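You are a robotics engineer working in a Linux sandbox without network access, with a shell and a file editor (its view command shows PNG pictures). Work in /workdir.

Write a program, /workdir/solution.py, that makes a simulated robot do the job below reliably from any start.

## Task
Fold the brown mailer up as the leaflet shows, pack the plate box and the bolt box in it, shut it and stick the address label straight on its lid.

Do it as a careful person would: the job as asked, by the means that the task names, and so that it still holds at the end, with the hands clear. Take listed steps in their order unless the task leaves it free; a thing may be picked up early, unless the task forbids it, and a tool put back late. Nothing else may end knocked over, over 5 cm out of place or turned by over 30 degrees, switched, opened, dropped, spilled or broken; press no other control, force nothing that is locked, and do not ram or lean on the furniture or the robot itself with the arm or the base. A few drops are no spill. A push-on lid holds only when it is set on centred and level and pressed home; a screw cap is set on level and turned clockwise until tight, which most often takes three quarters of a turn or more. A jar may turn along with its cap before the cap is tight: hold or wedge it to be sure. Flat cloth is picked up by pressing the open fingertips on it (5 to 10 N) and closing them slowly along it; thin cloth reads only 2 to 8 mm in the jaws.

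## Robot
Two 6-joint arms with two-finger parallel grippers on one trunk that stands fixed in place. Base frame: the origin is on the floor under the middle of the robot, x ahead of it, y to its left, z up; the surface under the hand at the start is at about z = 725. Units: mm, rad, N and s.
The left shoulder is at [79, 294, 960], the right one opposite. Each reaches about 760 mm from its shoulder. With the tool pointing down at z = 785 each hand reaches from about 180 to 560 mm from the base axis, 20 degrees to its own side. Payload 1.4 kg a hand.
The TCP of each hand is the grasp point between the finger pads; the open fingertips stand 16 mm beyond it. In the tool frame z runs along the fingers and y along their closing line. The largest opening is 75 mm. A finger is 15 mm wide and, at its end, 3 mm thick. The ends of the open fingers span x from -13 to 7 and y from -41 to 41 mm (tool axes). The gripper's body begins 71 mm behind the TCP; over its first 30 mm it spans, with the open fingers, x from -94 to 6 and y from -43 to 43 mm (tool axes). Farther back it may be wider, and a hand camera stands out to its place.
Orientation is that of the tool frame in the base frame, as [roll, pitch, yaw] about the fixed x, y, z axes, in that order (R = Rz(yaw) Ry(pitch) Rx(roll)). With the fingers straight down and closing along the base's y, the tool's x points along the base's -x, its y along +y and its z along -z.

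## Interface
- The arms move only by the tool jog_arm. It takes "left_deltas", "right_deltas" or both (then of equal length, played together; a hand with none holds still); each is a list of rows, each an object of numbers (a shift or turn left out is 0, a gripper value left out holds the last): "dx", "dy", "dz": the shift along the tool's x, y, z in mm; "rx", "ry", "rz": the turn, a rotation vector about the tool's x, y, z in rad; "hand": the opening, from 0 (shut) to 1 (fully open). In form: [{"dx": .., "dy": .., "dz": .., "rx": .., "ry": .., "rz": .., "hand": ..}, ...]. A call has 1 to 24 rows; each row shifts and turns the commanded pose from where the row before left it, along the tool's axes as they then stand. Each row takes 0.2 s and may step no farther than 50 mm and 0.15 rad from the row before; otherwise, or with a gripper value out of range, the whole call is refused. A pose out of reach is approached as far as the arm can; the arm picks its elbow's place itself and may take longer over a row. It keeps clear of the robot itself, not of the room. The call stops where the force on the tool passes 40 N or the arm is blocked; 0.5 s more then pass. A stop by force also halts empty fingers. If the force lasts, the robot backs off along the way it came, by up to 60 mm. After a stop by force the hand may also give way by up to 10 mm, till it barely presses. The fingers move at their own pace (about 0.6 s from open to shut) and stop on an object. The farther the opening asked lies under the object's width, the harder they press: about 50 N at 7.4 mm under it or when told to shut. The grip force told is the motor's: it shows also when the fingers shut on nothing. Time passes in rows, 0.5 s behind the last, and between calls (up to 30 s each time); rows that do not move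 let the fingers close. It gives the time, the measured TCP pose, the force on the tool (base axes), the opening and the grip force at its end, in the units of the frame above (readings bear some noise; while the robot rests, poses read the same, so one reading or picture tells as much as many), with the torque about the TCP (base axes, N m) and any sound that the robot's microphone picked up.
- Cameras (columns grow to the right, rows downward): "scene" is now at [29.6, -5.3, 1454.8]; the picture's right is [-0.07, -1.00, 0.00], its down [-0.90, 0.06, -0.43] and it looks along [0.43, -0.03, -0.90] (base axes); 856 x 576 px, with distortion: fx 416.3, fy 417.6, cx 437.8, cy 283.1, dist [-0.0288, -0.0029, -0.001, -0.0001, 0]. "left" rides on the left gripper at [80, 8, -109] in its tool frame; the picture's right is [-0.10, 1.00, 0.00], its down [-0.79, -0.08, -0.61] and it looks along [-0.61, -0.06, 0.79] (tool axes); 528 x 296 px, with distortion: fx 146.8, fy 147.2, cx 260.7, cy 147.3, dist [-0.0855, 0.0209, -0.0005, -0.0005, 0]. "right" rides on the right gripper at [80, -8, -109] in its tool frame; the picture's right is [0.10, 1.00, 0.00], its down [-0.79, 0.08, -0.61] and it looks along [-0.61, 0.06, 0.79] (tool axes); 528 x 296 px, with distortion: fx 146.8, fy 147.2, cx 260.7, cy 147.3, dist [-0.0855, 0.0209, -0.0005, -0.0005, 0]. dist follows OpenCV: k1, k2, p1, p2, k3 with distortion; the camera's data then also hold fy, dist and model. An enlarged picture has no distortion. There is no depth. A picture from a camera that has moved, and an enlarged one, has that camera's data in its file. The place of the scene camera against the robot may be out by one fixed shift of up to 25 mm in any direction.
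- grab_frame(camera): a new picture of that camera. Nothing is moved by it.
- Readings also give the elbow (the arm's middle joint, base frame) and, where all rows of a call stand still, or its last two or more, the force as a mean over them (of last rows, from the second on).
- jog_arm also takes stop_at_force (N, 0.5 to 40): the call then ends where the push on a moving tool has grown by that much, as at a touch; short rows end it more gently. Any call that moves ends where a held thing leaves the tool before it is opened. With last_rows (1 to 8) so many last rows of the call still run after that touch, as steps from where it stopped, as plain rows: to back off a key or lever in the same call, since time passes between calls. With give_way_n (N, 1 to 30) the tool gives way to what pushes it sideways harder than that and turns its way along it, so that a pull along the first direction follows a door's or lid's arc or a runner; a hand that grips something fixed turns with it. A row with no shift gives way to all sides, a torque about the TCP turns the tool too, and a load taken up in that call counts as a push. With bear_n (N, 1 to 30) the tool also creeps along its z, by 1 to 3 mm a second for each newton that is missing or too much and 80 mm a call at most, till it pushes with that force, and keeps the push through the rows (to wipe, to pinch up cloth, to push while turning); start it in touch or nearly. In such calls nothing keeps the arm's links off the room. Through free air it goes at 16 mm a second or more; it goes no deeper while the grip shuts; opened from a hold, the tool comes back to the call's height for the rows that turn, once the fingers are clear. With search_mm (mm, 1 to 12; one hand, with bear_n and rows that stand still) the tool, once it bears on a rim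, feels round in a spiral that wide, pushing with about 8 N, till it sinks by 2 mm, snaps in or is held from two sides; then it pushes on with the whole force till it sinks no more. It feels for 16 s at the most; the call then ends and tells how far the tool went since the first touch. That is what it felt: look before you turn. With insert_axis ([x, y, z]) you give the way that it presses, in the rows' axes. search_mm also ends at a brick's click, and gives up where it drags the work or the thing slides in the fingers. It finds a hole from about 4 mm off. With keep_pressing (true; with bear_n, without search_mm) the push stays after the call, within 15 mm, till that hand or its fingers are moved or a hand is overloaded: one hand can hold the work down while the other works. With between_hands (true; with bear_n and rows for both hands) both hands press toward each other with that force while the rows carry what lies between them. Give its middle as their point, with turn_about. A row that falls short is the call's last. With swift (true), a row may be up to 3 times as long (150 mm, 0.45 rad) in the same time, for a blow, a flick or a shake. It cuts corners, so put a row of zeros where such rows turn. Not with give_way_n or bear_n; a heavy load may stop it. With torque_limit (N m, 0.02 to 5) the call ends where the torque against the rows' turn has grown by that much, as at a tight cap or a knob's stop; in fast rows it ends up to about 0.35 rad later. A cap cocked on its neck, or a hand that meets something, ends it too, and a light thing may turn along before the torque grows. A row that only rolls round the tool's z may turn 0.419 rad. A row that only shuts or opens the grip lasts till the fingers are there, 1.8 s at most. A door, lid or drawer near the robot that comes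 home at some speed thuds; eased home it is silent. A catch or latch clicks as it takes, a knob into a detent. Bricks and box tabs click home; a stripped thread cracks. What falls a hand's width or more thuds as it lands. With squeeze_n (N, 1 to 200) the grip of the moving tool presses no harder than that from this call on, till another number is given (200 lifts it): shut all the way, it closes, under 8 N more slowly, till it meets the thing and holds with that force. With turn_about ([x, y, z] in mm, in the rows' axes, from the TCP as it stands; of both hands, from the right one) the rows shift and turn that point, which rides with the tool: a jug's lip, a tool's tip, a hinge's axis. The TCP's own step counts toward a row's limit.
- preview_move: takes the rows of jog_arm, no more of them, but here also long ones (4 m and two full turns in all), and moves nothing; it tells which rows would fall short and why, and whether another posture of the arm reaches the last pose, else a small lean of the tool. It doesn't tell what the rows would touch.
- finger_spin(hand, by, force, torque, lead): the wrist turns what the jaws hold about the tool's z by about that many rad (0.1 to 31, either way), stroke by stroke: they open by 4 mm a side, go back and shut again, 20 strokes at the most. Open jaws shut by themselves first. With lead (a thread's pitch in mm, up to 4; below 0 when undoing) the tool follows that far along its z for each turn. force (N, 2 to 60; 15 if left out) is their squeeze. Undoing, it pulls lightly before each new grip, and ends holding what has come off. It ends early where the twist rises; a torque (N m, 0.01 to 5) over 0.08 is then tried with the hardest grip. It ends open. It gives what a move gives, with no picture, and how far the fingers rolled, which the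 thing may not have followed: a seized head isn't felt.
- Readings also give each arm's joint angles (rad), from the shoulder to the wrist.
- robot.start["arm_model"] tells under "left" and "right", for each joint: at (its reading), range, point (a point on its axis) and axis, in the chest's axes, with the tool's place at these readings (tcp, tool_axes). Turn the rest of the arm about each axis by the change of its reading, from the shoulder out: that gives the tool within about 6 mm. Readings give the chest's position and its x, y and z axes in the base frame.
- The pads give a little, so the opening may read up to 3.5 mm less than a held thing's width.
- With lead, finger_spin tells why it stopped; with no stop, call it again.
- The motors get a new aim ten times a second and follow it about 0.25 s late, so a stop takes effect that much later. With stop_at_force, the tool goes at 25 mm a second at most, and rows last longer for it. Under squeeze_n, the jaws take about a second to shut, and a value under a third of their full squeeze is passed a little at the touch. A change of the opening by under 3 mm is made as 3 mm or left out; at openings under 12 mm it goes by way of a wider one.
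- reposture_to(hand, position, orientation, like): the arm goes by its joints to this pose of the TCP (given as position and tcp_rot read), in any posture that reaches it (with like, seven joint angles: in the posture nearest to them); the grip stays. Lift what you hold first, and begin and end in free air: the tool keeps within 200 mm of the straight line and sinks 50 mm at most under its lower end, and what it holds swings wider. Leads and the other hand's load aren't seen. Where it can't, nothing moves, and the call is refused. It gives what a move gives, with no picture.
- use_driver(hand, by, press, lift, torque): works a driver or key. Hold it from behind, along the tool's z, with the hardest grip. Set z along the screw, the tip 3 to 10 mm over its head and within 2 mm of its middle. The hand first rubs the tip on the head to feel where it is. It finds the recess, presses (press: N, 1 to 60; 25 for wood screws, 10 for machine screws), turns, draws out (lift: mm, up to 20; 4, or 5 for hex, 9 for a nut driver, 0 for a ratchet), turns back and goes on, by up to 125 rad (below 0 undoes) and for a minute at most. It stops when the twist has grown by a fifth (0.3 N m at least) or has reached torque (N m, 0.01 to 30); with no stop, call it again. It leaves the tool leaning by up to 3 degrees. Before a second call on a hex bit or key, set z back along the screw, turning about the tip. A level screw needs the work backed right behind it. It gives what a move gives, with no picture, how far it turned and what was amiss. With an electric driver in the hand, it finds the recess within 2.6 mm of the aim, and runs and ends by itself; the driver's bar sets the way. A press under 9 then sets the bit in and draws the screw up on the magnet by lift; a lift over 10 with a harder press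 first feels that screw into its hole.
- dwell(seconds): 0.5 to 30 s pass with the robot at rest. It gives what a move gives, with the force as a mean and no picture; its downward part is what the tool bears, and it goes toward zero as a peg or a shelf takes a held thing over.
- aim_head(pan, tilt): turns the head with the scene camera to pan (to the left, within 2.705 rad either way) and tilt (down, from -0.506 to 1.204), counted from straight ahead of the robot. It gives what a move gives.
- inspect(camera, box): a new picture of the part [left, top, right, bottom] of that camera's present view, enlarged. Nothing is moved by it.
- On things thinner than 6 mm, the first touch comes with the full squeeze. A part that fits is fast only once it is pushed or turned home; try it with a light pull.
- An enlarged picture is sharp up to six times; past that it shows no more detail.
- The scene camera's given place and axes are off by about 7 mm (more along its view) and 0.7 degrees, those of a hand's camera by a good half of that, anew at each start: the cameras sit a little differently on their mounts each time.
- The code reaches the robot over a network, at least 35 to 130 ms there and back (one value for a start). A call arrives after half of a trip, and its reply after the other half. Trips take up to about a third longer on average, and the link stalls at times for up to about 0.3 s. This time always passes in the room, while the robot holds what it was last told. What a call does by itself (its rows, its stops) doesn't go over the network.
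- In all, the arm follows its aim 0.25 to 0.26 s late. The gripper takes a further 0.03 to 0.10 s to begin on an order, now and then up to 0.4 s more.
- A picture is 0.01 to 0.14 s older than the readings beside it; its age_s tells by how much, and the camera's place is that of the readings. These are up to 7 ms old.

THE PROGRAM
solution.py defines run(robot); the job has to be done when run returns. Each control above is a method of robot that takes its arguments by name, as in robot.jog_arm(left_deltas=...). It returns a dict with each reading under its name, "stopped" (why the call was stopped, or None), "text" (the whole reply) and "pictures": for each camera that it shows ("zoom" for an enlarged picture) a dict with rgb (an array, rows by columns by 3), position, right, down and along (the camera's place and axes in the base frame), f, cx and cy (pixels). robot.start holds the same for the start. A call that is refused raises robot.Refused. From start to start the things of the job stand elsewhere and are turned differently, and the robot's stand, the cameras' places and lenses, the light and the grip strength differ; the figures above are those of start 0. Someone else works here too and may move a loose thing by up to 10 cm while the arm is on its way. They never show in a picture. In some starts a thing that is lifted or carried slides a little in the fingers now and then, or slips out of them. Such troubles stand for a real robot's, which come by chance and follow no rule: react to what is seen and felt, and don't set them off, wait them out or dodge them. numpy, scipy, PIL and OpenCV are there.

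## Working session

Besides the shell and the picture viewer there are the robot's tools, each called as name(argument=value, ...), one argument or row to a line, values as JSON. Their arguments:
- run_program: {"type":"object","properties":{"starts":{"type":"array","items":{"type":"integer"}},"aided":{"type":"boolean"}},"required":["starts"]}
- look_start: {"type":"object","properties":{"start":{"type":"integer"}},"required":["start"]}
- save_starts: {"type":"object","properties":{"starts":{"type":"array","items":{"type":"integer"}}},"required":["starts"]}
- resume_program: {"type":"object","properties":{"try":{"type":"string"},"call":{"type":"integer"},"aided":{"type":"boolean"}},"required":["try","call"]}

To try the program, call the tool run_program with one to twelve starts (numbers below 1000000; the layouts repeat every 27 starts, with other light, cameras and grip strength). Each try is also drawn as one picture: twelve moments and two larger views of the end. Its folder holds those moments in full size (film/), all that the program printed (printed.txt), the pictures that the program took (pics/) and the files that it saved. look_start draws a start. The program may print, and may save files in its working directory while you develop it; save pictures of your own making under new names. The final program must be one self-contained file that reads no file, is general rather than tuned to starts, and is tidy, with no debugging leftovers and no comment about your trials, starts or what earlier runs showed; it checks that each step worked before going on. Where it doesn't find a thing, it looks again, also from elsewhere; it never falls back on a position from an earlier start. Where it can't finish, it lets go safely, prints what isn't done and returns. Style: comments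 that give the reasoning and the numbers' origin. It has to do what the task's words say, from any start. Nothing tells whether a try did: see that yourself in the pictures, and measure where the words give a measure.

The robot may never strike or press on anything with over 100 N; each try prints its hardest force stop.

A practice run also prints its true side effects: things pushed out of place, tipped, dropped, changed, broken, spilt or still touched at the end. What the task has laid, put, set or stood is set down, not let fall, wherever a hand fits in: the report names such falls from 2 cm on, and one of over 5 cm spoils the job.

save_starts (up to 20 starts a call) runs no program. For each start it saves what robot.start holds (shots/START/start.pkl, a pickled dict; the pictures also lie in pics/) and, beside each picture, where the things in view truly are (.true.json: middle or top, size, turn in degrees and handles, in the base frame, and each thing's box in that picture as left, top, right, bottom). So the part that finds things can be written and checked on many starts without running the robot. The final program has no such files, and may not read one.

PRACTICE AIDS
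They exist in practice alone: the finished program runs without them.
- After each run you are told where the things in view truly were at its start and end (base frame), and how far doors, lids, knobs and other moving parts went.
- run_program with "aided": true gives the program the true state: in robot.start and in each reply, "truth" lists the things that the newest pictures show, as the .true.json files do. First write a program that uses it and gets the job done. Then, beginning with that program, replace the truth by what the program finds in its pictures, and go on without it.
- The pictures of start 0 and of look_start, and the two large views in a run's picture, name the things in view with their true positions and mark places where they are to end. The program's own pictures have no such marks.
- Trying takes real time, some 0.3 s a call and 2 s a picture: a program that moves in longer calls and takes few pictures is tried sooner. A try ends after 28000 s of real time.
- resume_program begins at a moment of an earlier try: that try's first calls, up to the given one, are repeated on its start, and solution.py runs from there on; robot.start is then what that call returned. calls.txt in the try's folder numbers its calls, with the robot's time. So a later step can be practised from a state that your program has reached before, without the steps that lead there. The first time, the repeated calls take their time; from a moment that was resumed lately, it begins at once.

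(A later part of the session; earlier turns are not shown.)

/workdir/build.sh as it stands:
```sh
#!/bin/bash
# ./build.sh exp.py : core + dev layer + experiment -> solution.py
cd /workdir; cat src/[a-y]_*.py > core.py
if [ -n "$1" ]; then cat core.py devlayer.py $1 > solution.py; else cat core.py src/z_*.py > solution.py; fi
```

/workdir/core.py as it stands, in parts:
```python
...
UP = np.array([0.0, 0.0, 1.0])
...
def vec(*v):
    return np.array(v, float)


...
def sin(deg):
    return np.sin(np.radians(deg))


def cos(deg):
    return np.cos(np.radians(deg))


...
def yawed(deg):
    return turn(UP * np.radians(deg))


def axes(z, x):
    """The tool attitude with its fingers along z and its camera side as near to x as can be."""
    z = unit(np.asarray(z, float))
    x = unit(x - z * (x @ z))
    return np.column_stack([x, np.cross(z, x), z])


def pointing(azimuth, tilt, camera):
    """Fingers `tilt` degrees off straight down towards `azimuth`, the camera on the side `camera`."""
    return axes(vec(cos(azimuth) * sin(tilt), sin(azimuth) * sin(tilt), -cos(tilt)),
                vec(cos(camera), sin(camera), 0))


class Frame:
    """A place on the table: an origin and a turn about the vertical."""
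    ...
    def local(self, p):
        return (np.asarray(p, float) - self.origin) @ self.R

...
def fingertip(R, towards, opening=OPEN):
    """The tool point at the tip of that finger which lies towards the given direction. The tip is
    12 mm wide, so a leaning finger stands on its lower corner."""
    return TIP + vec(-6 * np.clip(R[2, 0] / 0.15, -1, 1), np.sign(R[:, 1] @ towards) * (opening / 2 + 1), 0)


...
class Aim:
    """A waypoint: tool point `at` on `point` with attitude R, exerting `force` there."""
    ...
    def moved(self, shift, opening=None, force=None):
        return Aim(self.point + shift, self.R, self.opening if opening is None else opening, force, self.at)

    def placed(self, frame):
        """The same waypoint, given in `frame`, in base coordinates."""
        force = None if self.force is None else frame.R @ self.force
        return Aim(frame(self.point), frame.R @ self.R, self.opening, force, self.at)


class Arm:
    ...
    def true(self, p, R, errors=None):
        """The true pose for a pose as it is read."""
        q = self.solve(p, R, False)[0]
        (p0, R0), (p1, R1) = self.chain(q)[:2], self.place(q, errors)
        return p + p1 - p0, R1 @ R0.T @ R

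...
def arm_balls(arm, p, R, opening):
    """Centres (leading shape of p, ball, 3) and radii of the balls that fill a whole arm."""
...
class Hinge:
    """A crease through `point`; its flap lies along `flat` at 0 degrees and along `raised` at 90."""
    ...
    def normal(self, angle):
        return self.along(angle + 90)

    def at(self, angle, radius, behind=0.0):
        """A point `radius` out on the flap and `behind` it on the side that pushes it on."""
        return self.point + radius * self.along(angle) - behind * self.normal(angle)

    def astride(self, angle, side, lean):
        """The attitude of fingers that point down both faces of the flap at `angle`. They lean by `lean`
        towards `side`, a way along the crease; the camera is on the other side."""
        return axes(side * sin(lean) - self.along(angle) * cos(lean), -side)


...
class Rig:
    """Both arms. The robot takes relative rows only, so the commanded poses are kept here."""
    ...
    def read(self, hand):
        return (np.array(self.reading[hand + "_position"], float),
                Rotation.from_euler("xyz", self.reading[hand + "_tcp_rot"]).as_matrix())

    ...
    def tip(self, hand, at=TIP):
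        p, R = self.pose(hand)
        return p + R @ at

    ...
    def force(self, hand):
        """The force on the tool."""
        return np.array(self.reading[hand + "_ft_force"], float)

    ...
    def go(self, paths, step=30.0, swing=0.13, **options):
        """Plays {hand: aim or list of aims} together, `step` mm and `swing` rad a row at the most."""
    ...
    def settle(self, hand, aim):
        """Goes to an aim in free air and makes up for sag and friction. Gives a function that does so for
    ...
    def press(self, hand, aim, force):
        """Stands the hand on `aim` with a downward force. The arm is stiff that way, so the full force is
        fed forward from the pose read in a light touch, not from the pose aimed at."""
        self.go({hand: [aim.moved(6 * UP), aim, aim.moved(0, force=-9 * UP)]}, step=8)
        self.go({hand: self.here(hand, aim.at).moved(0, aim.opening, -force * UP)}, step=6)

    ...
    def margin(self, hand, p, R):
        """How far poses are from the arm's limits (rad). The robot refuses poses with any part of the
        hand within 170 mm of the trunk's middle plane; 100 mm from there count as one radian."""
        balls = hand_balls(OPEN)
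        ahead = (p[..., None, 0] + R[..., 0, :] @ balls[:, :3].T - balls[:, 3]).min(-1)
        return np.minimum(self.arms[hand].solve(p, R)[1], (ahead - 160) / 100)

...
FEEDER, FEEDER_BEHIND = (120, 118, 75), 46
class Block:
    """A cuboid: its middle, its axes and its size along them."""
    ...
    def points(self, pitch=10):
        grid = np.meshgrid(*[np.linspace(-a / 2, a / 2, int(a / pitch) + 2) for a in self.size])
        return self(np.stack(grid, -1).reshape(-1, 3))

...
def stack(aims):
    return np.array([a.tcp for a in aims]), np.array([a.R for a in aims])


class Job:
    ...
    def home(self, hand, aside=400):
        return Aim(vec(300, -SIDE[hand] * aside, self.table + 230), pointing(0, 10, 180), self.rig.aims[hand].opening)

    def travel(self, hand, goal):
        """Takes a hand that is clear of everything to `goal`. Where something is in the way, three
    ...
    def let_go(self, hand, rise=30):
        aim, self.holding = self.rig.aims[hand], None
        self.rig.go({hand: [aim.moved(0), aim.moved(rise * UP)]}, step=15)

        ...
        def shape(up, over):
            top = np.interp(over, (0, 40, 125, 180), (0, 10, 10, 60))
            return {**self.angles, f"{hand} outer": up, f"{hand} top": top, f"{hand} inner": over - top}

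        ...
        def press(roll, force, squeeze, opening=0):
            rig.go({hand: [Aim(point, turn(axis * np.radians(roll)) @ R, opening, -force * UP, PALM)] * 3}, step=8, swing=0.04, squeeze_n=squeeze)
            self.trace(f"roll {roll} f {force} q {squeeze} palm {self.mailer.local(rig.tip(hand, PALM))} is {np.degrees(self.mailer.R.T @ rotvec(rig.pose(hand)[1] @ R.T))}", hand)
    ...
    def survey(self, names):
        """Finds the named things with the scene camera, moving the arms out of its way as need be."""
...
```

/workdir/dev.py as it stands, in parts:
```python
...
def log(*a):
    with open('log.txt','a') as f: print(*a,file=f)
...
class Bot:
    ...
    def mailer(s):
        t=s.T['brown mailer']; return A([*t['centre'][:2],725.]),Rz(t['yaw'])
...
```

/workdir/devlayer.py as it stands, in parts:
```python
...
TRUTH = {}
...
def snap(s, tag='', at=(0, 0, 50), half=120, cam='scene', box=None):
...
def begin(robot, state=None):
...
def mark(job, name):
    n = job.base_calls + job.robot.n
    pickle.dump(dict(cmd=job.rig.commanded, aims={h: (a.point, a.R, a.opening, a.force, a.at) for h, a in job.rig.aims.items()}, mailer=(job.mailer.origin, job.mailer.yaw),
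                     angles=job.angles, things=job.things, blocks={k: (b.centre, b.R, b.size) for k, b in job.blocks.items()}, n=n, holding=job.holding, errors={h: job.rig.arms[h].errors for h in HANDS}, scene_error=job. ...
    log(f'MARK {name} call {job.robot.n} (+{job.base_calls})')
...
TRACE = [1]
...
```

```bash
cd /workdir
cat src/e_things.py; cat > t10.py <<'EOF'
import pickle, glob, json, numpy as np
exec(open('core.py').read())
np.set_printoptions(precision=2, suppress=True, linewidth=220)
class R: start = pickle.load(open('shots/10/start.pkl','rb'))
rig = Rig(R)
def att(phi, t, flip):
    z = vec(-sin(phi) * cos(t), cos(phi) * cos(t), -sin(t))
    return axes(z, flip * vec(cos(phi), sin(phi), 0))
def ok(frame, Rl, p, tree, z0=725):
    aims = [Aim(p - b * Rl[:, 2], Rl, 20).placed(frame) for b in (0, 35)]
    P, Q = stack(aims); c, r = arm_balls(rig.arms['right'], P, Q, 20)
    free = min((c[..., 2] - z0 - r).min(), (tree.query(c)[0] - r).min() + 8 if tree else 99)
    return min(rig.margin('right', P, Q).min(), free / 100)
phis = (-90, -70, -50, -30, 0, 30, 50, 70, 90)
print(' ' * 24, phis)
for n in range(27):
    T = {t['name']: t for f in glob.glob(f'shots/{n}/pics/*.true.json') for t in json.load(open(f))['things']}
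    if 'address label' not in T: continue
    L = T['address label']; fr = Frame(L['centre'], L['yaw']); tree = cKDTree(Block(fr(0, 45.5, -37.5), fr.R, FEEDER).points())
    row = []
    for phi in phis:
        best = '  . '
        for t in (0, 10, 20, 30, 40):
            m = {f: ok(fr, att(phi, t, f), vec(30 * sin(phi), -26, 0), tree) for f in (1, -1)}
            f = max(m, key=m.get)
            if m[f] > 0.1: best = f"{t:3d}{'+' if f > 0 else '-'}"; break
        row.append(best)
    print(f"{n:2d} {L['centre'][0]:.0f} {L['centre'][1]:.0f} {L['yaw']:5.0f}", *row)
for cx, cy, yaw in [(380, 0, -90), (420, 0, -90), (380, 0, -60), (380, 0, -30), (380, 0, -120), (380, -100, -90)]:
    fr = Frame((cx, cy, 790), yaw); row = []
    for phi in phis:
        best = '  . '
        for t in (10, 20, 30, 40):
            m = {f: ok(fr, att(phi, t, f), vec(30 * sin(phi), -34, 3), None) for f in (1, -1)}
            if max(m.values()) > 0.1: best = f"{t:3d}" + ''.join('+' if f > 0 else '-' for f in m if m[f] > .1); break
        row.append(best)
    print(f"   {cx} {cy:4d} {yaw:5.0f}", *row)
EOF
python3 t10.py
```

```text
# ---------------------------------------------------------------- seeing the boxes and the label

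# Length, width and height (mm), measured off rectified pictures.
SIZES = {"plate box": (125, 46, 20), "bolt box": (95, 50, 19), "label": (90, 75, 0)}
# The label lies on top of its feeder: the feeder's size, and how far its middle is behind the label's.
FEEDER, FEEDER_BEHIND = (120, 118, 75), 46


class Block:
    """A cuboid: its middle, its axes and its size along them."""

    def __init__(self, centre, R, size):
        self.centre, self.R, self.size = np.asarray(centre, float), R, np.asarray(size, float)

    def __call__(self, *p):
        return self.centre + np.asarray(p[0] if len(p) == 1 else p, float) @ self.R.T

    @property
    def yaw(self):
        return np.degrees(np.arctan2(self.R[1, 0], self.R[0, 0]))

    def points(self, pitch=10):
        grid = np.meshgrid(*[np.linspace(-a / 2, a / 2, int(a / pitch) + 2) for a in self.size])
        return self(np.stack(grid, -1).reshape(-1, 3))

    def rim(self, view):
        """Points on the outline as the view shows it: places, pixels, outward normals, the edges' numbers."""
        eye, rows = (view.eye - self.centre) @ self.R, []
        for number, (a, signs) in enumerate(itertools.product(range(3), itertools.product((-1, 1), repeat=2))):
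            middle = np.insert(signs, a, 0) * self.size / 2
            facing = np.delete(np.insert(signs, a, 0) * (eye - middle) > 0, a)
            if facing[0] != facing[1]:
                way = np.eye(3)[a]
                rows += [(*(middle + t * way), *way, number) for t in np.arange(3 - self.size[a] / 2, self.size[a] / 2 - 2, 3)]
        rows = np.array(rows)
        rows = rows[view.shows(self(rows[:, :3]))]
        points = self(rows[:, :3])
        pixels = view.project(points)
        normals = unit(view.project(points + rows[:, 3:6] @ self.R.T) - pixels + 1e-9)[:, ::-1] * (1, -1)
        normals *= np.sign(((pixels - view.project(self.centre)) * normals).sum(1, keepdims=True))
        return points, pixels, normals, rows[:, 6].astype(int)


def tint(view, name):
    """A picture in which the named thing is about 1 higher than table and card."""
    r, g, b = np.moveaxis(view.rgb, -1, 0)
    if name == "label":
        return np.log(view.rgb.min(-1) + 20) / 0.5
    return (2 * g - r - b if name == "plate box" else b - r) / (r + g + b + 30) / 0.17


def fit_block(view, name, block, slack, reaches=(12, 8, 5, 3, 2, 2)):
    """Fits a block to the thing's outline. `slack` says how far it may shift (mm) along and turn (degrees)
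    about its own axes, `reaches` how far edges are sought (mm). Returns the block, the share of the shown
    outline that was found, and the share of the whole outline that is."""
    # Blur makes a bright outline look wider; that is the seventh unknown, in pixels.
    image, prior, moved = tint(view, name), np.r_[slack, 0.7] + 1e-4, np.zeros(7)
    for reach in reaches:
        points, pixels, normals, _ = block.rim(view)
        if len(points) < 12:
            return block, 0.0, 0.0
        slope = view.gradient(points, normals)
        scale = np.linalg.norm(slope, axis=1)
        reach = int(max(reach * np.median(scale), 3))
        offset, height = peaks(-view.profiles(image, pixels, normals, reach) / 0.12, reach)
        noise = np.hypot(0.4, 0.5 * scale)
        rows = np.c_[slope @ block.R, np.radians(np.cross(points - block.centre, slope) @ block.R), 0 * scale + 1] / noise[:, None]
        errors, step = (offset - moved[6]) / noise, np.zeros(7)
        for spread in np.linspace(reach / np.median(noise) / 2, 1.5, 5):
            weight = 0.25 * (height > 1) / (1 + ((errors - rows @ step) / spread) ** 2) ** 2
            step = np.linalg.solve((rows.T * weight) @ rows + np.diag(prior ** -2.0), (rows.T * weight) @ errors - moved / prior ** 2)
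        moved += step
        block = Block(block(step[:3]), block.R @ turn(np.radians(step[3:6])), block.size)
    found = (height > 1) & (np.abs(errors) < 3)
    return block, found.mean(), found.sum() * 3 / (2 * block.size.sum())


def locate_thing(view, name, floor, size=None):
    """Searches the view for the named thing, lying level on the height `floor`. Gives None if it does not show."""
    size = vec(*(size or SIZES[name]))
    chart = Map(view, floor + size[2] * 0.6, 2.5)
    image = view.sample(tint(view, name), view.project(chart.points))
    if not chart.seen.any():
        return None
    level = np.median(image[chart.seen]) + (0.6 if name == "label" else 0.3)
    mask = cv2.morphologyEx(((image > level) & chart.seen).astype(np.uint8), cv2.MORPH_CLOSE, np.ones((3, 3)))
    best = 0.45, None
    for outline in cv2.findContours(mask, cv2.RETR_EXTERNAL, cv2.CHAIN_APPROX_NONE)[0]:
        (column, row), sides, angle = cv2.minAreaRect(outline)
        if not 0.3 < np.prod(sides) * chart.cell ** 2 / np.prod(size[:2]) < 2.5:
            continue
        centre = vec(*(Map.LOW + chart.cell * vec(row, column)), floor + size[2] / 2)
        for spin in (0, 90, -12, 12):
            guess = Block(centre, yawed(spin - angle + 90 * (sides[0] > sides[1])), size)
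            block, share, whole = fit_block(view, name, guess, (20, 20, 0, 0, 0, 20), (20, 14, 8, 5, 3, 2, 2))
            if name == "label":
                block = upright_label(view, block)
            if block is not None and share > 0.7 and whole > best[0]:
                best = whole, block
    return best[1]


def upright_label(view, block):
    """Turns the block so that its y runs from the barcode to the address; None if it has no barcode."""
    bands = block(np.array([[(x, y, 0) for x in range(-28, 29, 2) for y in ys] for ys in ((-22, -18, -14), (14, 18, 22), (-35, -34, -33))]))
    low, high, margin = view.sample(view.light, view.project(bands)).mean(1)
    # The barcode is half black, the band opposite to it nearly blank.
    if abs(high - low) < 0.15 or min(low, high) > margin - 0.15:
        return None
    return Block(block.centre, block.R @ yawed(180 * (high < low)), block.size)
                         (-90, -70, -50, -30, 0, 30, 50, 70, 90)
 0 451 -441  -102   .   40+  10+  20+  30-  10-  10-  40-   . 
 1 327 -321   -92   .    .    .    .    .    .    .    .    . 
 2 326 -228  -117   .    .   40+   .    .    .    .    .    . 
 3 314 -396  -114   .   40+   .    .    .    .    .    .    . 
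 4 359 -178   -62   .    .    .    .    .   40-  10-  40-   . 
 5 319 -256  -105   .   40+   .    .    .    .    .    .    . 
 6 314 -279   -70   .    .    .    .    .    .    .   20+   . 
 7 572 -272   -60   .   10-  20+  20+  10-  10-   .    .    . 
 8 471 -168  -114   .    .    .   30+  10+  30+  30-  40-   . 
 9 347 -464   -77   .    .    .    .    .    .    .    .    . 
10 570 -256  -124   .    .    .    .   10+  20+  20-  20+   . 
11 534 -109  -114   .    .    .    .   10+  20+  20-  20+  10+
12 499 -284  -104   .    .   20+  10+  20+  30-  10-  40-   . 
13 423 -187   -53   .   40+  30+  40+  30-  10-  20-   .    . 
14 398 -221   -76   .   40+  30+  40+   .   20-  10-  40-   . 
15 501 -199   -60   .   40+  10+  20+  20-  10-  20-   .    . 
16 416 -249   -66   .   40+  20+  40+  30-  10-  20-  40-   . 
17 538 -384  -126   .    .    .   10+  20+  30+  20-  40-   . 
18 342 -288  -113   .   40+  20+   .    .    .    .    .    . 
19 604 -408   -93   .   40+   0+  10+  20+  10-  10-   .    . 
20 278 -415  -101   .    .    .    .    .    .    .    .    . 
21 489 -246  -127   .    .    .   30+  10+  30+  30-  30+   . 
22 369 -329   -83   .   40+   .    .    .    .   40-  40-   . 
23 545 -276  -126   .    .    .   30+  10+  20+  20-  20+   . 
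24 538 -265   -59   .   40+  20+  30+  20-  10-   .    .    . 
25 565 -279   -70   .   40+  10+  20+  20-  10-  30-   .    . 
26 458 -201   -88   .   40+  10+  10+  30+  20-  10-  40-   . 
   380    0   -90   .    .    .    .    .    .   40-  20-  10-
   420    0   -90   .    .    .   20+  40+  30-  30+-  20-  10-
   380    0   -60   .    .    .    .    .   30+-  10-  10-  30-
   380    0   -30   .    .    .    .   20-  10-  20-   .    . 
   380    0  -120   .    .    .    .    .    .    .    .   40+-
   380 -100   -90   .    .   40+   .    .    .   40-  10-  10-
```

```bash
cd /workdir && python3 - <<'EOF'
s = open('t10.py').read()
s = s.replace("phis = (-90, -70, -50, -30, 0, 30, 50, 70, 90)", "phis = (-45, -30, -15, 0, 15, 30, 45)").replace("for t in (0, 10, 20, 30, 40):", "for t in (10, 20, 30, 40, 50, 60, 70, 80):").replace("for t in (10, 20, 30, 40):", "for t in (10, 20, 30, 40, 50, 60):")
s = s.replace("Aim(p - b * Rl[:, 2], Rl, 20).placed(frame) for b in (0, 35)", "Aim(p - b * Rl[:, 2], Rl, 20).placed(frame) for b in (0, 15)").replace("vec(30 * sin(phi), -26, 0)", "vec(30 * sin(phi), -26, 4)")
open('t10.py','w').write(s)
EOF
python3 t10.py
```

```text
                         (-45, -30, -15, 0, 15, 30, 45)
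 0 451 -441  -102  10+  20+  30+  30-  20-  10-  10-
 1 327 -321   -92  70+  70+  60+  70+  60-  70-  70-
 2 326 -228  -117  20-  60+  70+  60+  60+  70+  60-
 3 314 -396  -114  70+  70+  70+  70+  70+  70-  70-
 4 359 -178   -62  50+  60+  50-  50-  40-  20-  10-
 5 319 -256  -105  70+  70+  70+  60+  70+  70-  70-
 6 314 -279   -70  70+  70+  70-  70-  70-  70-  70-
 7 572 -272   -60  20+  20+  20-  10-  10-  10-   . 
 8 471 -168  -114  50+  20+  10+  10+  20+  30-  30+
 9 347 -464   -77  60+  50+  60-  60-  50-  50-  50-
10 570 -256  -124   .   40+  10+  10+  10+  20+  20-
11 534 -109  -114   .    .   10+  10+  10+  20+  20+
12 499 -284  -104  10+  10+  10+  20+  30+  20-  20-
13 423 -187   -53  20+  30+  30-  30-  10-  10-  10-
14 398 -221   -76  20+  30+  40+  50+  30-  20-  10-
15 501 -199   -60  20+  20+  30+  20-  10-  10-  10-
16 416 -249   -66  20+  30+  40-  30-  20-  10-  10-
17 538 -384  -126  30+  10+  10+  20+  20+  20-  20-
18 342 -288  -113  10-  50+  60+  60+  60+  60-  60-
19 604 -408   -93  10+  10+  20+  20+  10-  10-  10-
20 278 -415  -101   .    .   80+  80+  80-  80-   . 
21 489 -246  -127  60+  30+  10+  10+  20+  30+  30+
22 369 -329   -83  40+  40+  50+  50-  40-  40-  30-
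23 545 -276  -126   .   20+  10+  10+  20+  20+  20-
24 538 -265   -59  20+  30+  20-  20-  10-  10-  30-
25 565 -279   -70  10+  20+  20-  20-  10-  10-  10-
26 458 -201   -88  10+  10+  20+  30+  30-  20-  20-
   380    0   -90  50+  40+  40+  50+  50+  40-  40-
   420    0   -90   .   20+  10+  30+  30-  30+-  30+-
   380    0   -60  50+  50+  50+  40-  30-  20-  20-
   380    0   -30  50+  40-  30-  20-  20-  10-  10-
   380    0  -120   .    .   60+  40+  40+  50+  60+
   380 -100   -90  40+  40+  40+  50+  40-  40-  40-
```

```bash
cd /workdir && cat > t10.py <<'EOF'
import pickle, glob, json, numpy as np
exec(open('core.py').read())
np.set_printoptions(precision=2, suppress=True, linewidth=220)
class R: start = pickle.load(open('shots/10/start.pkl','rb'))
rig = Rig(R)
H = Hinge(vec(0, -13.5, 0), vec(0, -1, 0))
def att(angle, lean, flip):
    return H.astride(angle, vec(-1, 0, 0), lean) @ yawed(90 - 90 * flip)
def ok(frame, Rl, p, tree, z0=725):
    aims = [Aim(p - b * Rl[:, 2], Rl, 20).placed(frame) for b in (0, 12)]
    P, Q = stack(aims); c, r = arm_balls(rig.arms['right'], P, Q, 20)
    free = min((c[..., 2] - z0 - r).min(), (tree.query(c)[0] - r).min() + 12 if tree else 99)
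    return min(rig.margin('right', P, Q).min(), free / 100)
phis = (-75, -60, -45, -30, 0, 30, 45, 60, 75)
print(' ' * 17, phis)
for n in range(27):
    T = {t['name']: t for f in glob.glob(f'shots/{n}/pics/*.true.json') for t in json.load(open(f))['things']}
    L = T['address label']; fr = Frame(L['centre'], L['yaw']); tree = cKDTree(Block(fr(0, 45.5, -37.5), fr.R, FEEDER).points())
    row = []
    for phi in phis:
        best = '  . '
        for t in (0, 10, 20, 30, 40, 50, 60, 70, 80):
            m = {f: ok(fr, att(t, phi, f), H.at(t, 12), tree) for f in (1, -1)}
            f = max(m, key=m.get)
            if m[f] > 0.08: best = f"{t:3d}{'+' if f > 0 else '-'}"; break
        row.append(best)
    print(f"{n:2d} {L['centre'][0]:.0f} {L['centre'][1]:.0f} {L['yaw']:5.0f}", *row)
for cx, cy, yaw in [(380, 0, -90), (420, 0, -90), (460, 0, -90), (380, 0, -60), (380, 0, -30), (380, 0, -120), (420, 0, -120), (420, -100, -90)]:
    fr = Frame((cx, cy, 790), yaw); row = []
    for phi in phis:
        best = '  . '
        for t in (20, 30, 40, 50, 60):
            m = {f: ok(fr, att(t, phi, f), vec(0, -34, 3), None) for f in (1, -1)}
            if max(m.values()) > 0.1: best = f"{t:3d}" + ''.join('+' if f > 0 else '-' for f in m if m[f] > .1); break
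        row.append(best)
    print(f"   {cx} {cy:4d} {yaw:5.0f}", *row)
EOF
python3 t10.py
```

```text
                  (-75, -60, -45, -30, 0, 30, 45, 60, 75)
 0 451 -441  -102  40+  10+  20+  20+  30-  10-  10-  20-   . 
 1 327 -321   -92   .   40+  50+  50+  60+  60-  50-  50-   . 
 2 326 -228  -117   .    .   40+  50+  60+  70+  70+  80+  80+
 3 314 -396  -114   .   30+  40+  50+  60+  70+  80-  80-   . 
 4 359 -178   -62   .   40+  60+  60-  50-  20-  10-  20-   . 
 5 319 -256  -105   .   50+  50+  50+  60+  70+  70-  60-   . 
 6 314 -279   -70   .   70+  80+  70-  60-  60-  50-  30-   . 
 7 572 -272   -60  10+  20+  20+  20-  10-   0-   .    .    . 
 8 471 -168  -114   .    .    .   20+  10+  30+  40+  40-  60+
 9 347 -464   -77  70-  60+  60-  60-  50-  40-   .    .    . 
10 570 -256  -124   .    .    .    .   10+  20+  30+  30+  30-
11 534 -109  -114   .    .    .    .   10+  20+  30+  30-  50+
12 499 -284  -104   .    .   10+  10+  20+  30-  20-  20-  30-
13 423 -187   -53  30+  20+  30+  30+  20-  10-  10-   .    . 
14 398 -221   -76   .   20+  10+  20+  40-  20-  10-  20-   . 
15 501 -199   -60  20-  20+  20+  30-  20-  10-  10-   .    . 
16 416 -249   -66  30+  20+  30+  30+  30-  10-  10-  50-   . 
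17 538 -384  -126   .    .    .    0+  10+  30-  30+  20-  10-
18 342 -288  -113   .    .   20+  40+  50+  60+  60-  50-  50-
19 604 -408   -93   .    0+  10+  10+  20+   0-   0-   .    . 
20 278 -415  -101   .   60+  70+  70+  80+  80-  80-  80-   . 
21 489 -246  -127   .    .    .   30+  10+  30+  40+  50+  60+
22 369 -329   -83   .   20+  30+  40+  50-  30-  20-  30-   . 
23 545 -276  -126   .    .    .   20+  10+  20+  30+  30-  30-
24 538 -265   -59  10+  20+  30+  30+  10-  10-   .    .    . 
25 565 -279   -70  10+  10+  20+  20+  20-  10-  10-   .    . 
26 458 -201   -88   .   30+  10+  10+  30+  30-  20-  10-  30-
   380    0   -90   .    .    .   30+  50+  50+  40+-  50+   . 
   420    0   -90   .    .    .   20+  30+  30+-  40+-  40+-  50+
   460    0   -90   .    .    .   20+  20+  20+  30+-  30-  40+
   380    0   -60   .    .   60+  60+  30-  30+-  20-  20-   . 
   380    0   -30   .    .   50-  30-  20-  20-  20-   .    . 
   380    0  -120   .    .    .    .   30+  50+  60+  60+   . 
   420    0  -120   .    .    .    .   20+  30+  30+  40+   . 
   420 -100   -90   .    .   30+  20+  30+  40+-  40+-  40+-  50+
```

```bash
cd /workdir && cat > exp.py <<'EOF'
def lab(job, tag, hand='right'):
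    r = job.rig.reading; L = job.blocks['label']
    tag = f"{tag} w{r[hand + '_gripper_width']:.1f} F{L.R.T @ job.rig.force(hand)}"
    job.snap(tag, at=job.mailer.local(job.rig.tip(hand)), half=60)
    job.snap(tag, cam=hand, box=[150, 70, 380, 226])
    t = TRUTH['address label']; log('   label', (t['centre'] - L.centre) @ L.R, t['yaw'], t['tilt'], t['foot_top_z'], t['size'], 'tip', (job.rig.tip(hand) - L.centre) @ L.R)
@guarded
def run(robot):
    job = begin(robot, '/workdir/runs/089_start10/shut.pkl'); rig = job.rig; TRACE[0] = 0; DEC[0] = 0; ONLY[0] = 'lid$'
    R = job.mailer.R.T @ pointing(0, 0, 180)
    aim = Aim((0, -40, 66), R, 0).placed(job.mailer)
    job.travel('left', aim.moved(50 * UP))
    rig.press('left', aim, 10); job.let_go('left', 40); job.travel('left', job.home('left'))
    job.survey(['label'])
    mark(job, 'closed')
    L = job.blocks['label']; F = Frame(L.centre, L.yaw); log(L.centre, L.yaw, TRUTH['address label'])
    H = Hinge(vec(0, -13.5, 0), vec(0, -1, 0)); a = 30
    R = H.astride(a, vec(-1, 0, 0), 20)
    def low(y, z, w=36): return Aim((0, y, z), R, w, at=fingertip(R, -H.normal(a), w)).placed(F)
    job.travel('right', low(-65, 0))
    mend = rig.settle('right', low(-50, -16)); lab(job, 'before')
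    rig.go({'right': mend(low(-24, -16))}, step=6); lab(job, 'under')
    rig.go({'right': mend(low(-24, 3))}, step=4); lab(job, 'up')
    rig.go({'right': [mend(low(-24, 3, w)) for w in (30, 24, 18, 12, 6, 0, 0, 0)]}, squeeze_n=15); lab(job, 'shut')
    mark(job, 'pinched')
    for y, z in ((-20, 20), (-10, 45), (-10, 80)):
        rig.go({'right': mend(low(y, z, 0))}, step=4); lab(job, f'lift {z}')
    mark(job, 'lifted')
EOF
./build.sh exp.py; python3 dry.py 10 'WARN|holder|attempt [0-9][0-9][0-9]|pusher|grip |NEAR'
```

```text
dry ok 13 calls 31 s; cpu 0.5
NEAR run right label 4 1818
```

resume_program(
  try="089_start10",
  call=577,
  aided=true,
)

```text
start 10: the program ran to its end; ended at 1139 s after 33 calls; force stops 0; side effects: kit label is still touched; picture: runs/092_start10/film.png
truly, at the start (base frame, mm): brown mailer middle [394.0, 21.0, 726.0], turned -90.0 degrees; plate box middle [336.0, 366.0, 735.0], turned -179.0 degrees; brown mailer inside top [398.0, 21.0, 728.0], turned -90.0 degrees; bolt box middle [536.0, 351.0, 734.0], turned 176.0 degrees; address label middle [570.0, -256.0, 800.0], turned -124.0 degrees; brown mailer left inner wall middle [394.0, 230.0, 726.0], turned to 0.0 degrees (shut 90.0, open 0.0); brown mailer left wall top middle [394.0, 196.0, 726.0], turned to 0.0 degrees (shut 90.0, open 0.0); brown mailer left outer wall middle [394.0, 161.0, 726.0], turned to 0.0 degrees (shut 90.0, open 0.0); brown mailer right front ear middle [302.0, -111.0, 726.0], turned to -0.0 degrees (shut 90.0, open 0.0); brown mailer front wall middle [301.0, 21.0, 726.0], turned to 0.0 degrees (shut 90.0, open 0.0); brown mailer left front ear middle [302.0, 153.0, 726.0], turned to -0.0 degrees (shut 90.0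, open 0.0); brown mailer left back ear middle [486.0, 153.0, 726.0], turned to 0.0 degrees (shut 90.0, open 0.0); brown mailer right outer wall middle [394.0, -119.0, 726.0], turned to 0.0 degrees (shut 90.0, open 0.0); brown mailer right wall top middle [393.0, -154.0, 726.0], turned to 0.0 degrees (shut 90.0, open 0.0); brown mailer right inner wall middle [393.0, -188.0, 726.0], turned to 0.0 degrees (shut 90.0, open 0.0); brown mailer right back ear middle [485.0, -112.0, 726.0], turned to 0.0 degrees (shut 90.0, open 0.0)
truly, at the end (base frame, mm): brown mailer middle [379.0, -6.0, 726.0], turned -91.0 degrees; address label middle [555.0, -257.0, 813.0], turned -122.0 degrees; label feeder middle [592.0, -279.0, 766.0], turned -122.0 degrees; brown mailer right wall top middle [378.0, -111.0, 790.0], turned to 87.1 degrees (shut 90.0, open 0.0); brown mailer right outer wall middle [378.0, -114.0, 758.0], turned to 89.6 degrees (shut 90.0, open 0.0); brown mailer right inner wall middle [378.0, -107.0, 759.0], turned to 92.2 degrees (shut 90.0, open 0.0); brown mailer right lid wing middle [378.0, -103.0, 764.0], turned to 89.1 degrees (shut 90.0, open 0.0); brown mailer back wall middle [440.0, -7.0, 758.0], turned to 91.2 degrees (shut 90.0, open 0.0); brown mailer lid middle [380.0, -6.0, 787.0], turned to 91.0 degrees (shut 90.0, open 0.0); leaflet middle [814.0, -369.0, 858.0], turned -87.0 degrees; brown mailer tuck flap middle [322.0, -5.0, 757.0], turned to 91.5 degrees (shut 90.0, open 0.0); brown mailer front wall middle [317.0, -5.0, 758.0], turned to 89.3 degrees (shut 90.0, open 0.0); brown mailer left wall top middle [381.0, 100.0, 790.0], turned to 86.8 degrees (shut 90.0, open 0.0); brown mailer left lid wing middle [381.0, 92.0, 764.0], turned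 to 89.1 degrees (shut 90.0, open 0.0); brown mailer left outer wall middle [381.0, 103.0, 758.0], turned to 89.6 degrees (shut 90.0, open 0.0); brown mailer left inner wall middle [381.0, 96.0, 759.0], turned to 92.5 degrees (shut 90.0, open 0.0)
truly, parts that move: brown mailer left inner wall turns from 90 (shut) to 0 (open) degrees: 0 at the start, 0 to 92.5 on the way, 92.5 at the end; brown mailer left wall top turns from 90 (shut) to 0 (open) degrees: 0 at the start, 0 to 86.8 on the way, 86.8 at the end; brown mailer left outer wall turns from 90 (shut) to 0 (open) degrees: 0 at the start, 0 to 89.6 on the way, 89.6 at the end; brown mailer right front ear turns from 90 (shut) to 0 (open) degrees: -0 at the start, -0 to 89.5 on the way, 89.5 at the end; brown mailer front wall turns from 90 (shut) to 0 (open) degrees: 0 at the start, 0 to 89.3 on the way, 89.3 at the end; brown mailer left front ear turns from 90 (shut) to 0 (open) degrees: -0 at the start, -0 to 89.5 on the way, 89.5 at the end; brown mailer left back ear turns from 90 (shut) to 0 (open) degrees: 0 at the start, 0 to 0 on the way, 0 at the end; brown mailer right outer wall turns from 90 (shut) to 0 (open) degrees: 0 at the start, 0 to 89.6 on the way, 89.6 at the end
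```

```bash
cd /workdir && ./L 70
```

```text
/workdir/runs/092_start10/
 survey label [ 567 -249 800.] -123.2 share 1.00
MARK closed call 7 (+577)
[ 567 -249 800.] -123.18039730343416 {'name': 'address label', 'centre': [570.0, -256.0, 800.0], 'size': [90.0, 75.0, 0.0], 'yaw': -124.0, 'tilt': 0, 'foot_top_z': [80
SNAP 0 1125s before w36.3 F[ 0 -0 -0.]: lid=91
SNAP 1 1125s before w36.3 F[ 0 -0 -0.]: lid=91
 label [ 5 6 -0.] -124.0 0 [800.0, 801.0] [90.0, 75.0, 0.0] tip [ -6 -42 1.]
SNAP 2 1127s under w36.3 F[ 1 -2 1.]: lid=91
SNAP 3 1127s under w36.3 F[ 1 -2 1.]: lid=91
 label [ 5 6 -0.] -124.0 0 [800.0, 801.0] [90.0, 75.0, 0.0] tip [ -6 -15 6.]
SNAP 4 1129s up w36.3 F[ 0 -0 -2.]: lid=91
SNAP 5 1129s up w36.3 F[ 0 -0 -2.]: lid=91
 label [5 6 5.] -124.0 0 [800.0, 809.0] [90.0, 75.0, 0.0] tip [ -6 -14 19.]
SNAP 6 1132s shut w0.1 F[-0 -1 2.]: lid=91
SNAP 7 1132s shut w0.1 F[-0 -1 2.]: lid=91
 label [6 7 7.] -124.0 0 [800.0, 813.0] [90.0, 75.0, 0.0] tip [ -5 -22 6.]
MARK pinched call 24 (+577)
SNAP 8 1134s lift 20 w0.1 F[-0 3 -7.]: lid=91
SNAP 9 1134s lift 20 w0.1 F[-0 3 -7.]: lid=91
 label [6 6 7.] -123.0 0 [800.0, 814.0] [90.0, 75.0, 0.0] tip [ -6 -23 8.]
SNAP 10 1136s lift 45 w0.3 F[-3 5 -9.]: lid=91
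SNAP 11 1136s lift 45 w0.3 F[-3 5 -9.]: lid=91
 label [7 7 8.] -123.0 0 [800.0, 816.0] [90.0, 75.0, 0.0] tip [ -5 -22 10.]
SNAP 12 1139s lift 80 w0.3 F[ -1 0 -11.]: lid=91
SNAP 13 1139s lift 80 w0.3 F[ -1 0 -11.]: lid=91 | [379.0, -6.0 -91
 label [14 -6 13.] -122.0 2 [803.0, 823.0] [90.0, 75.0, 0.0] tip [ 2 -32 17.]
MARK lifted call 33 (+577)
```

View /workdir/runs/092_start10/strip0.jpg

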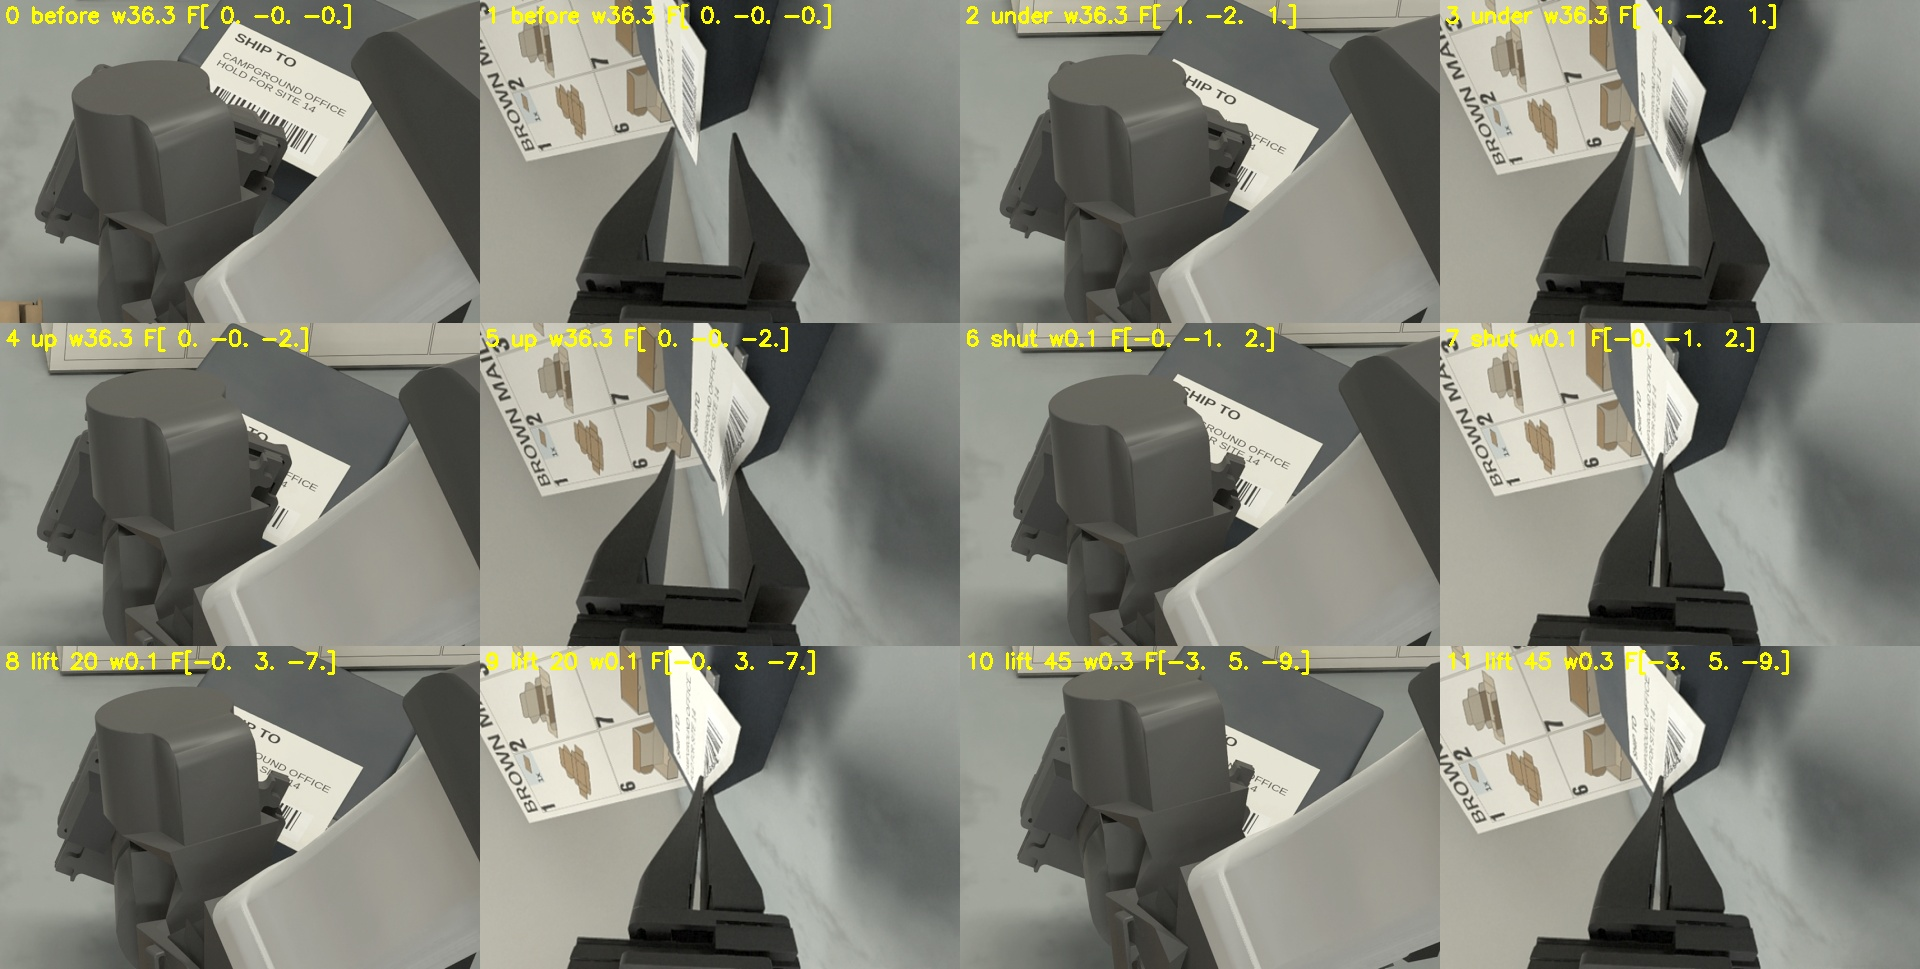

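```bash
cd /workdir && ls runs/092_start10/pics | tail -32 | tr '\n' ' '; python3 -c "
import cv2,glob,numpy as np
f=sorted(glob.glob('runs/092_start10/pics/*zoom*.png'))[-14:]
ims=[cv2.imread(f[i]) for i in (5,7,11,13)]
print([i.shape for i in ims])
h,w=ims[0].shape[:2]
cv2.imwrite('tmp/v.jpg', np.hstack([cv2.resize(i[:int(h*.62),int(w*.28):int(w*.7)],(480,480)) for i in ims]))"
```

```text
648_zoom.json 648_zoom.png 654_scene.json 654_scene.png 655_zoom.json 655_zoom.png 656_zoom.json 656_zoom.png 658_zoom.json 658_zoom.png 659_zoom.json 659_zoom.png 661_zoom.json 661_zoom.png 662_zoom.json 662_zoom.png 664_zoom.json 664_zoom.png 665_zoom.json 665_zoom.png 667_zoom.json 667_zoom.png 668_zoom.json 668_zoom.png 670_zoom.json 670_zoom.png 671_zoom.json 671_zoom.png 673_zoom.json 673_zoom.png 674_zoom.json 674_zoom.png [(296, 528, 3), (296, 528, 3), (296, 528, 3), (296, 528, 3)]
```

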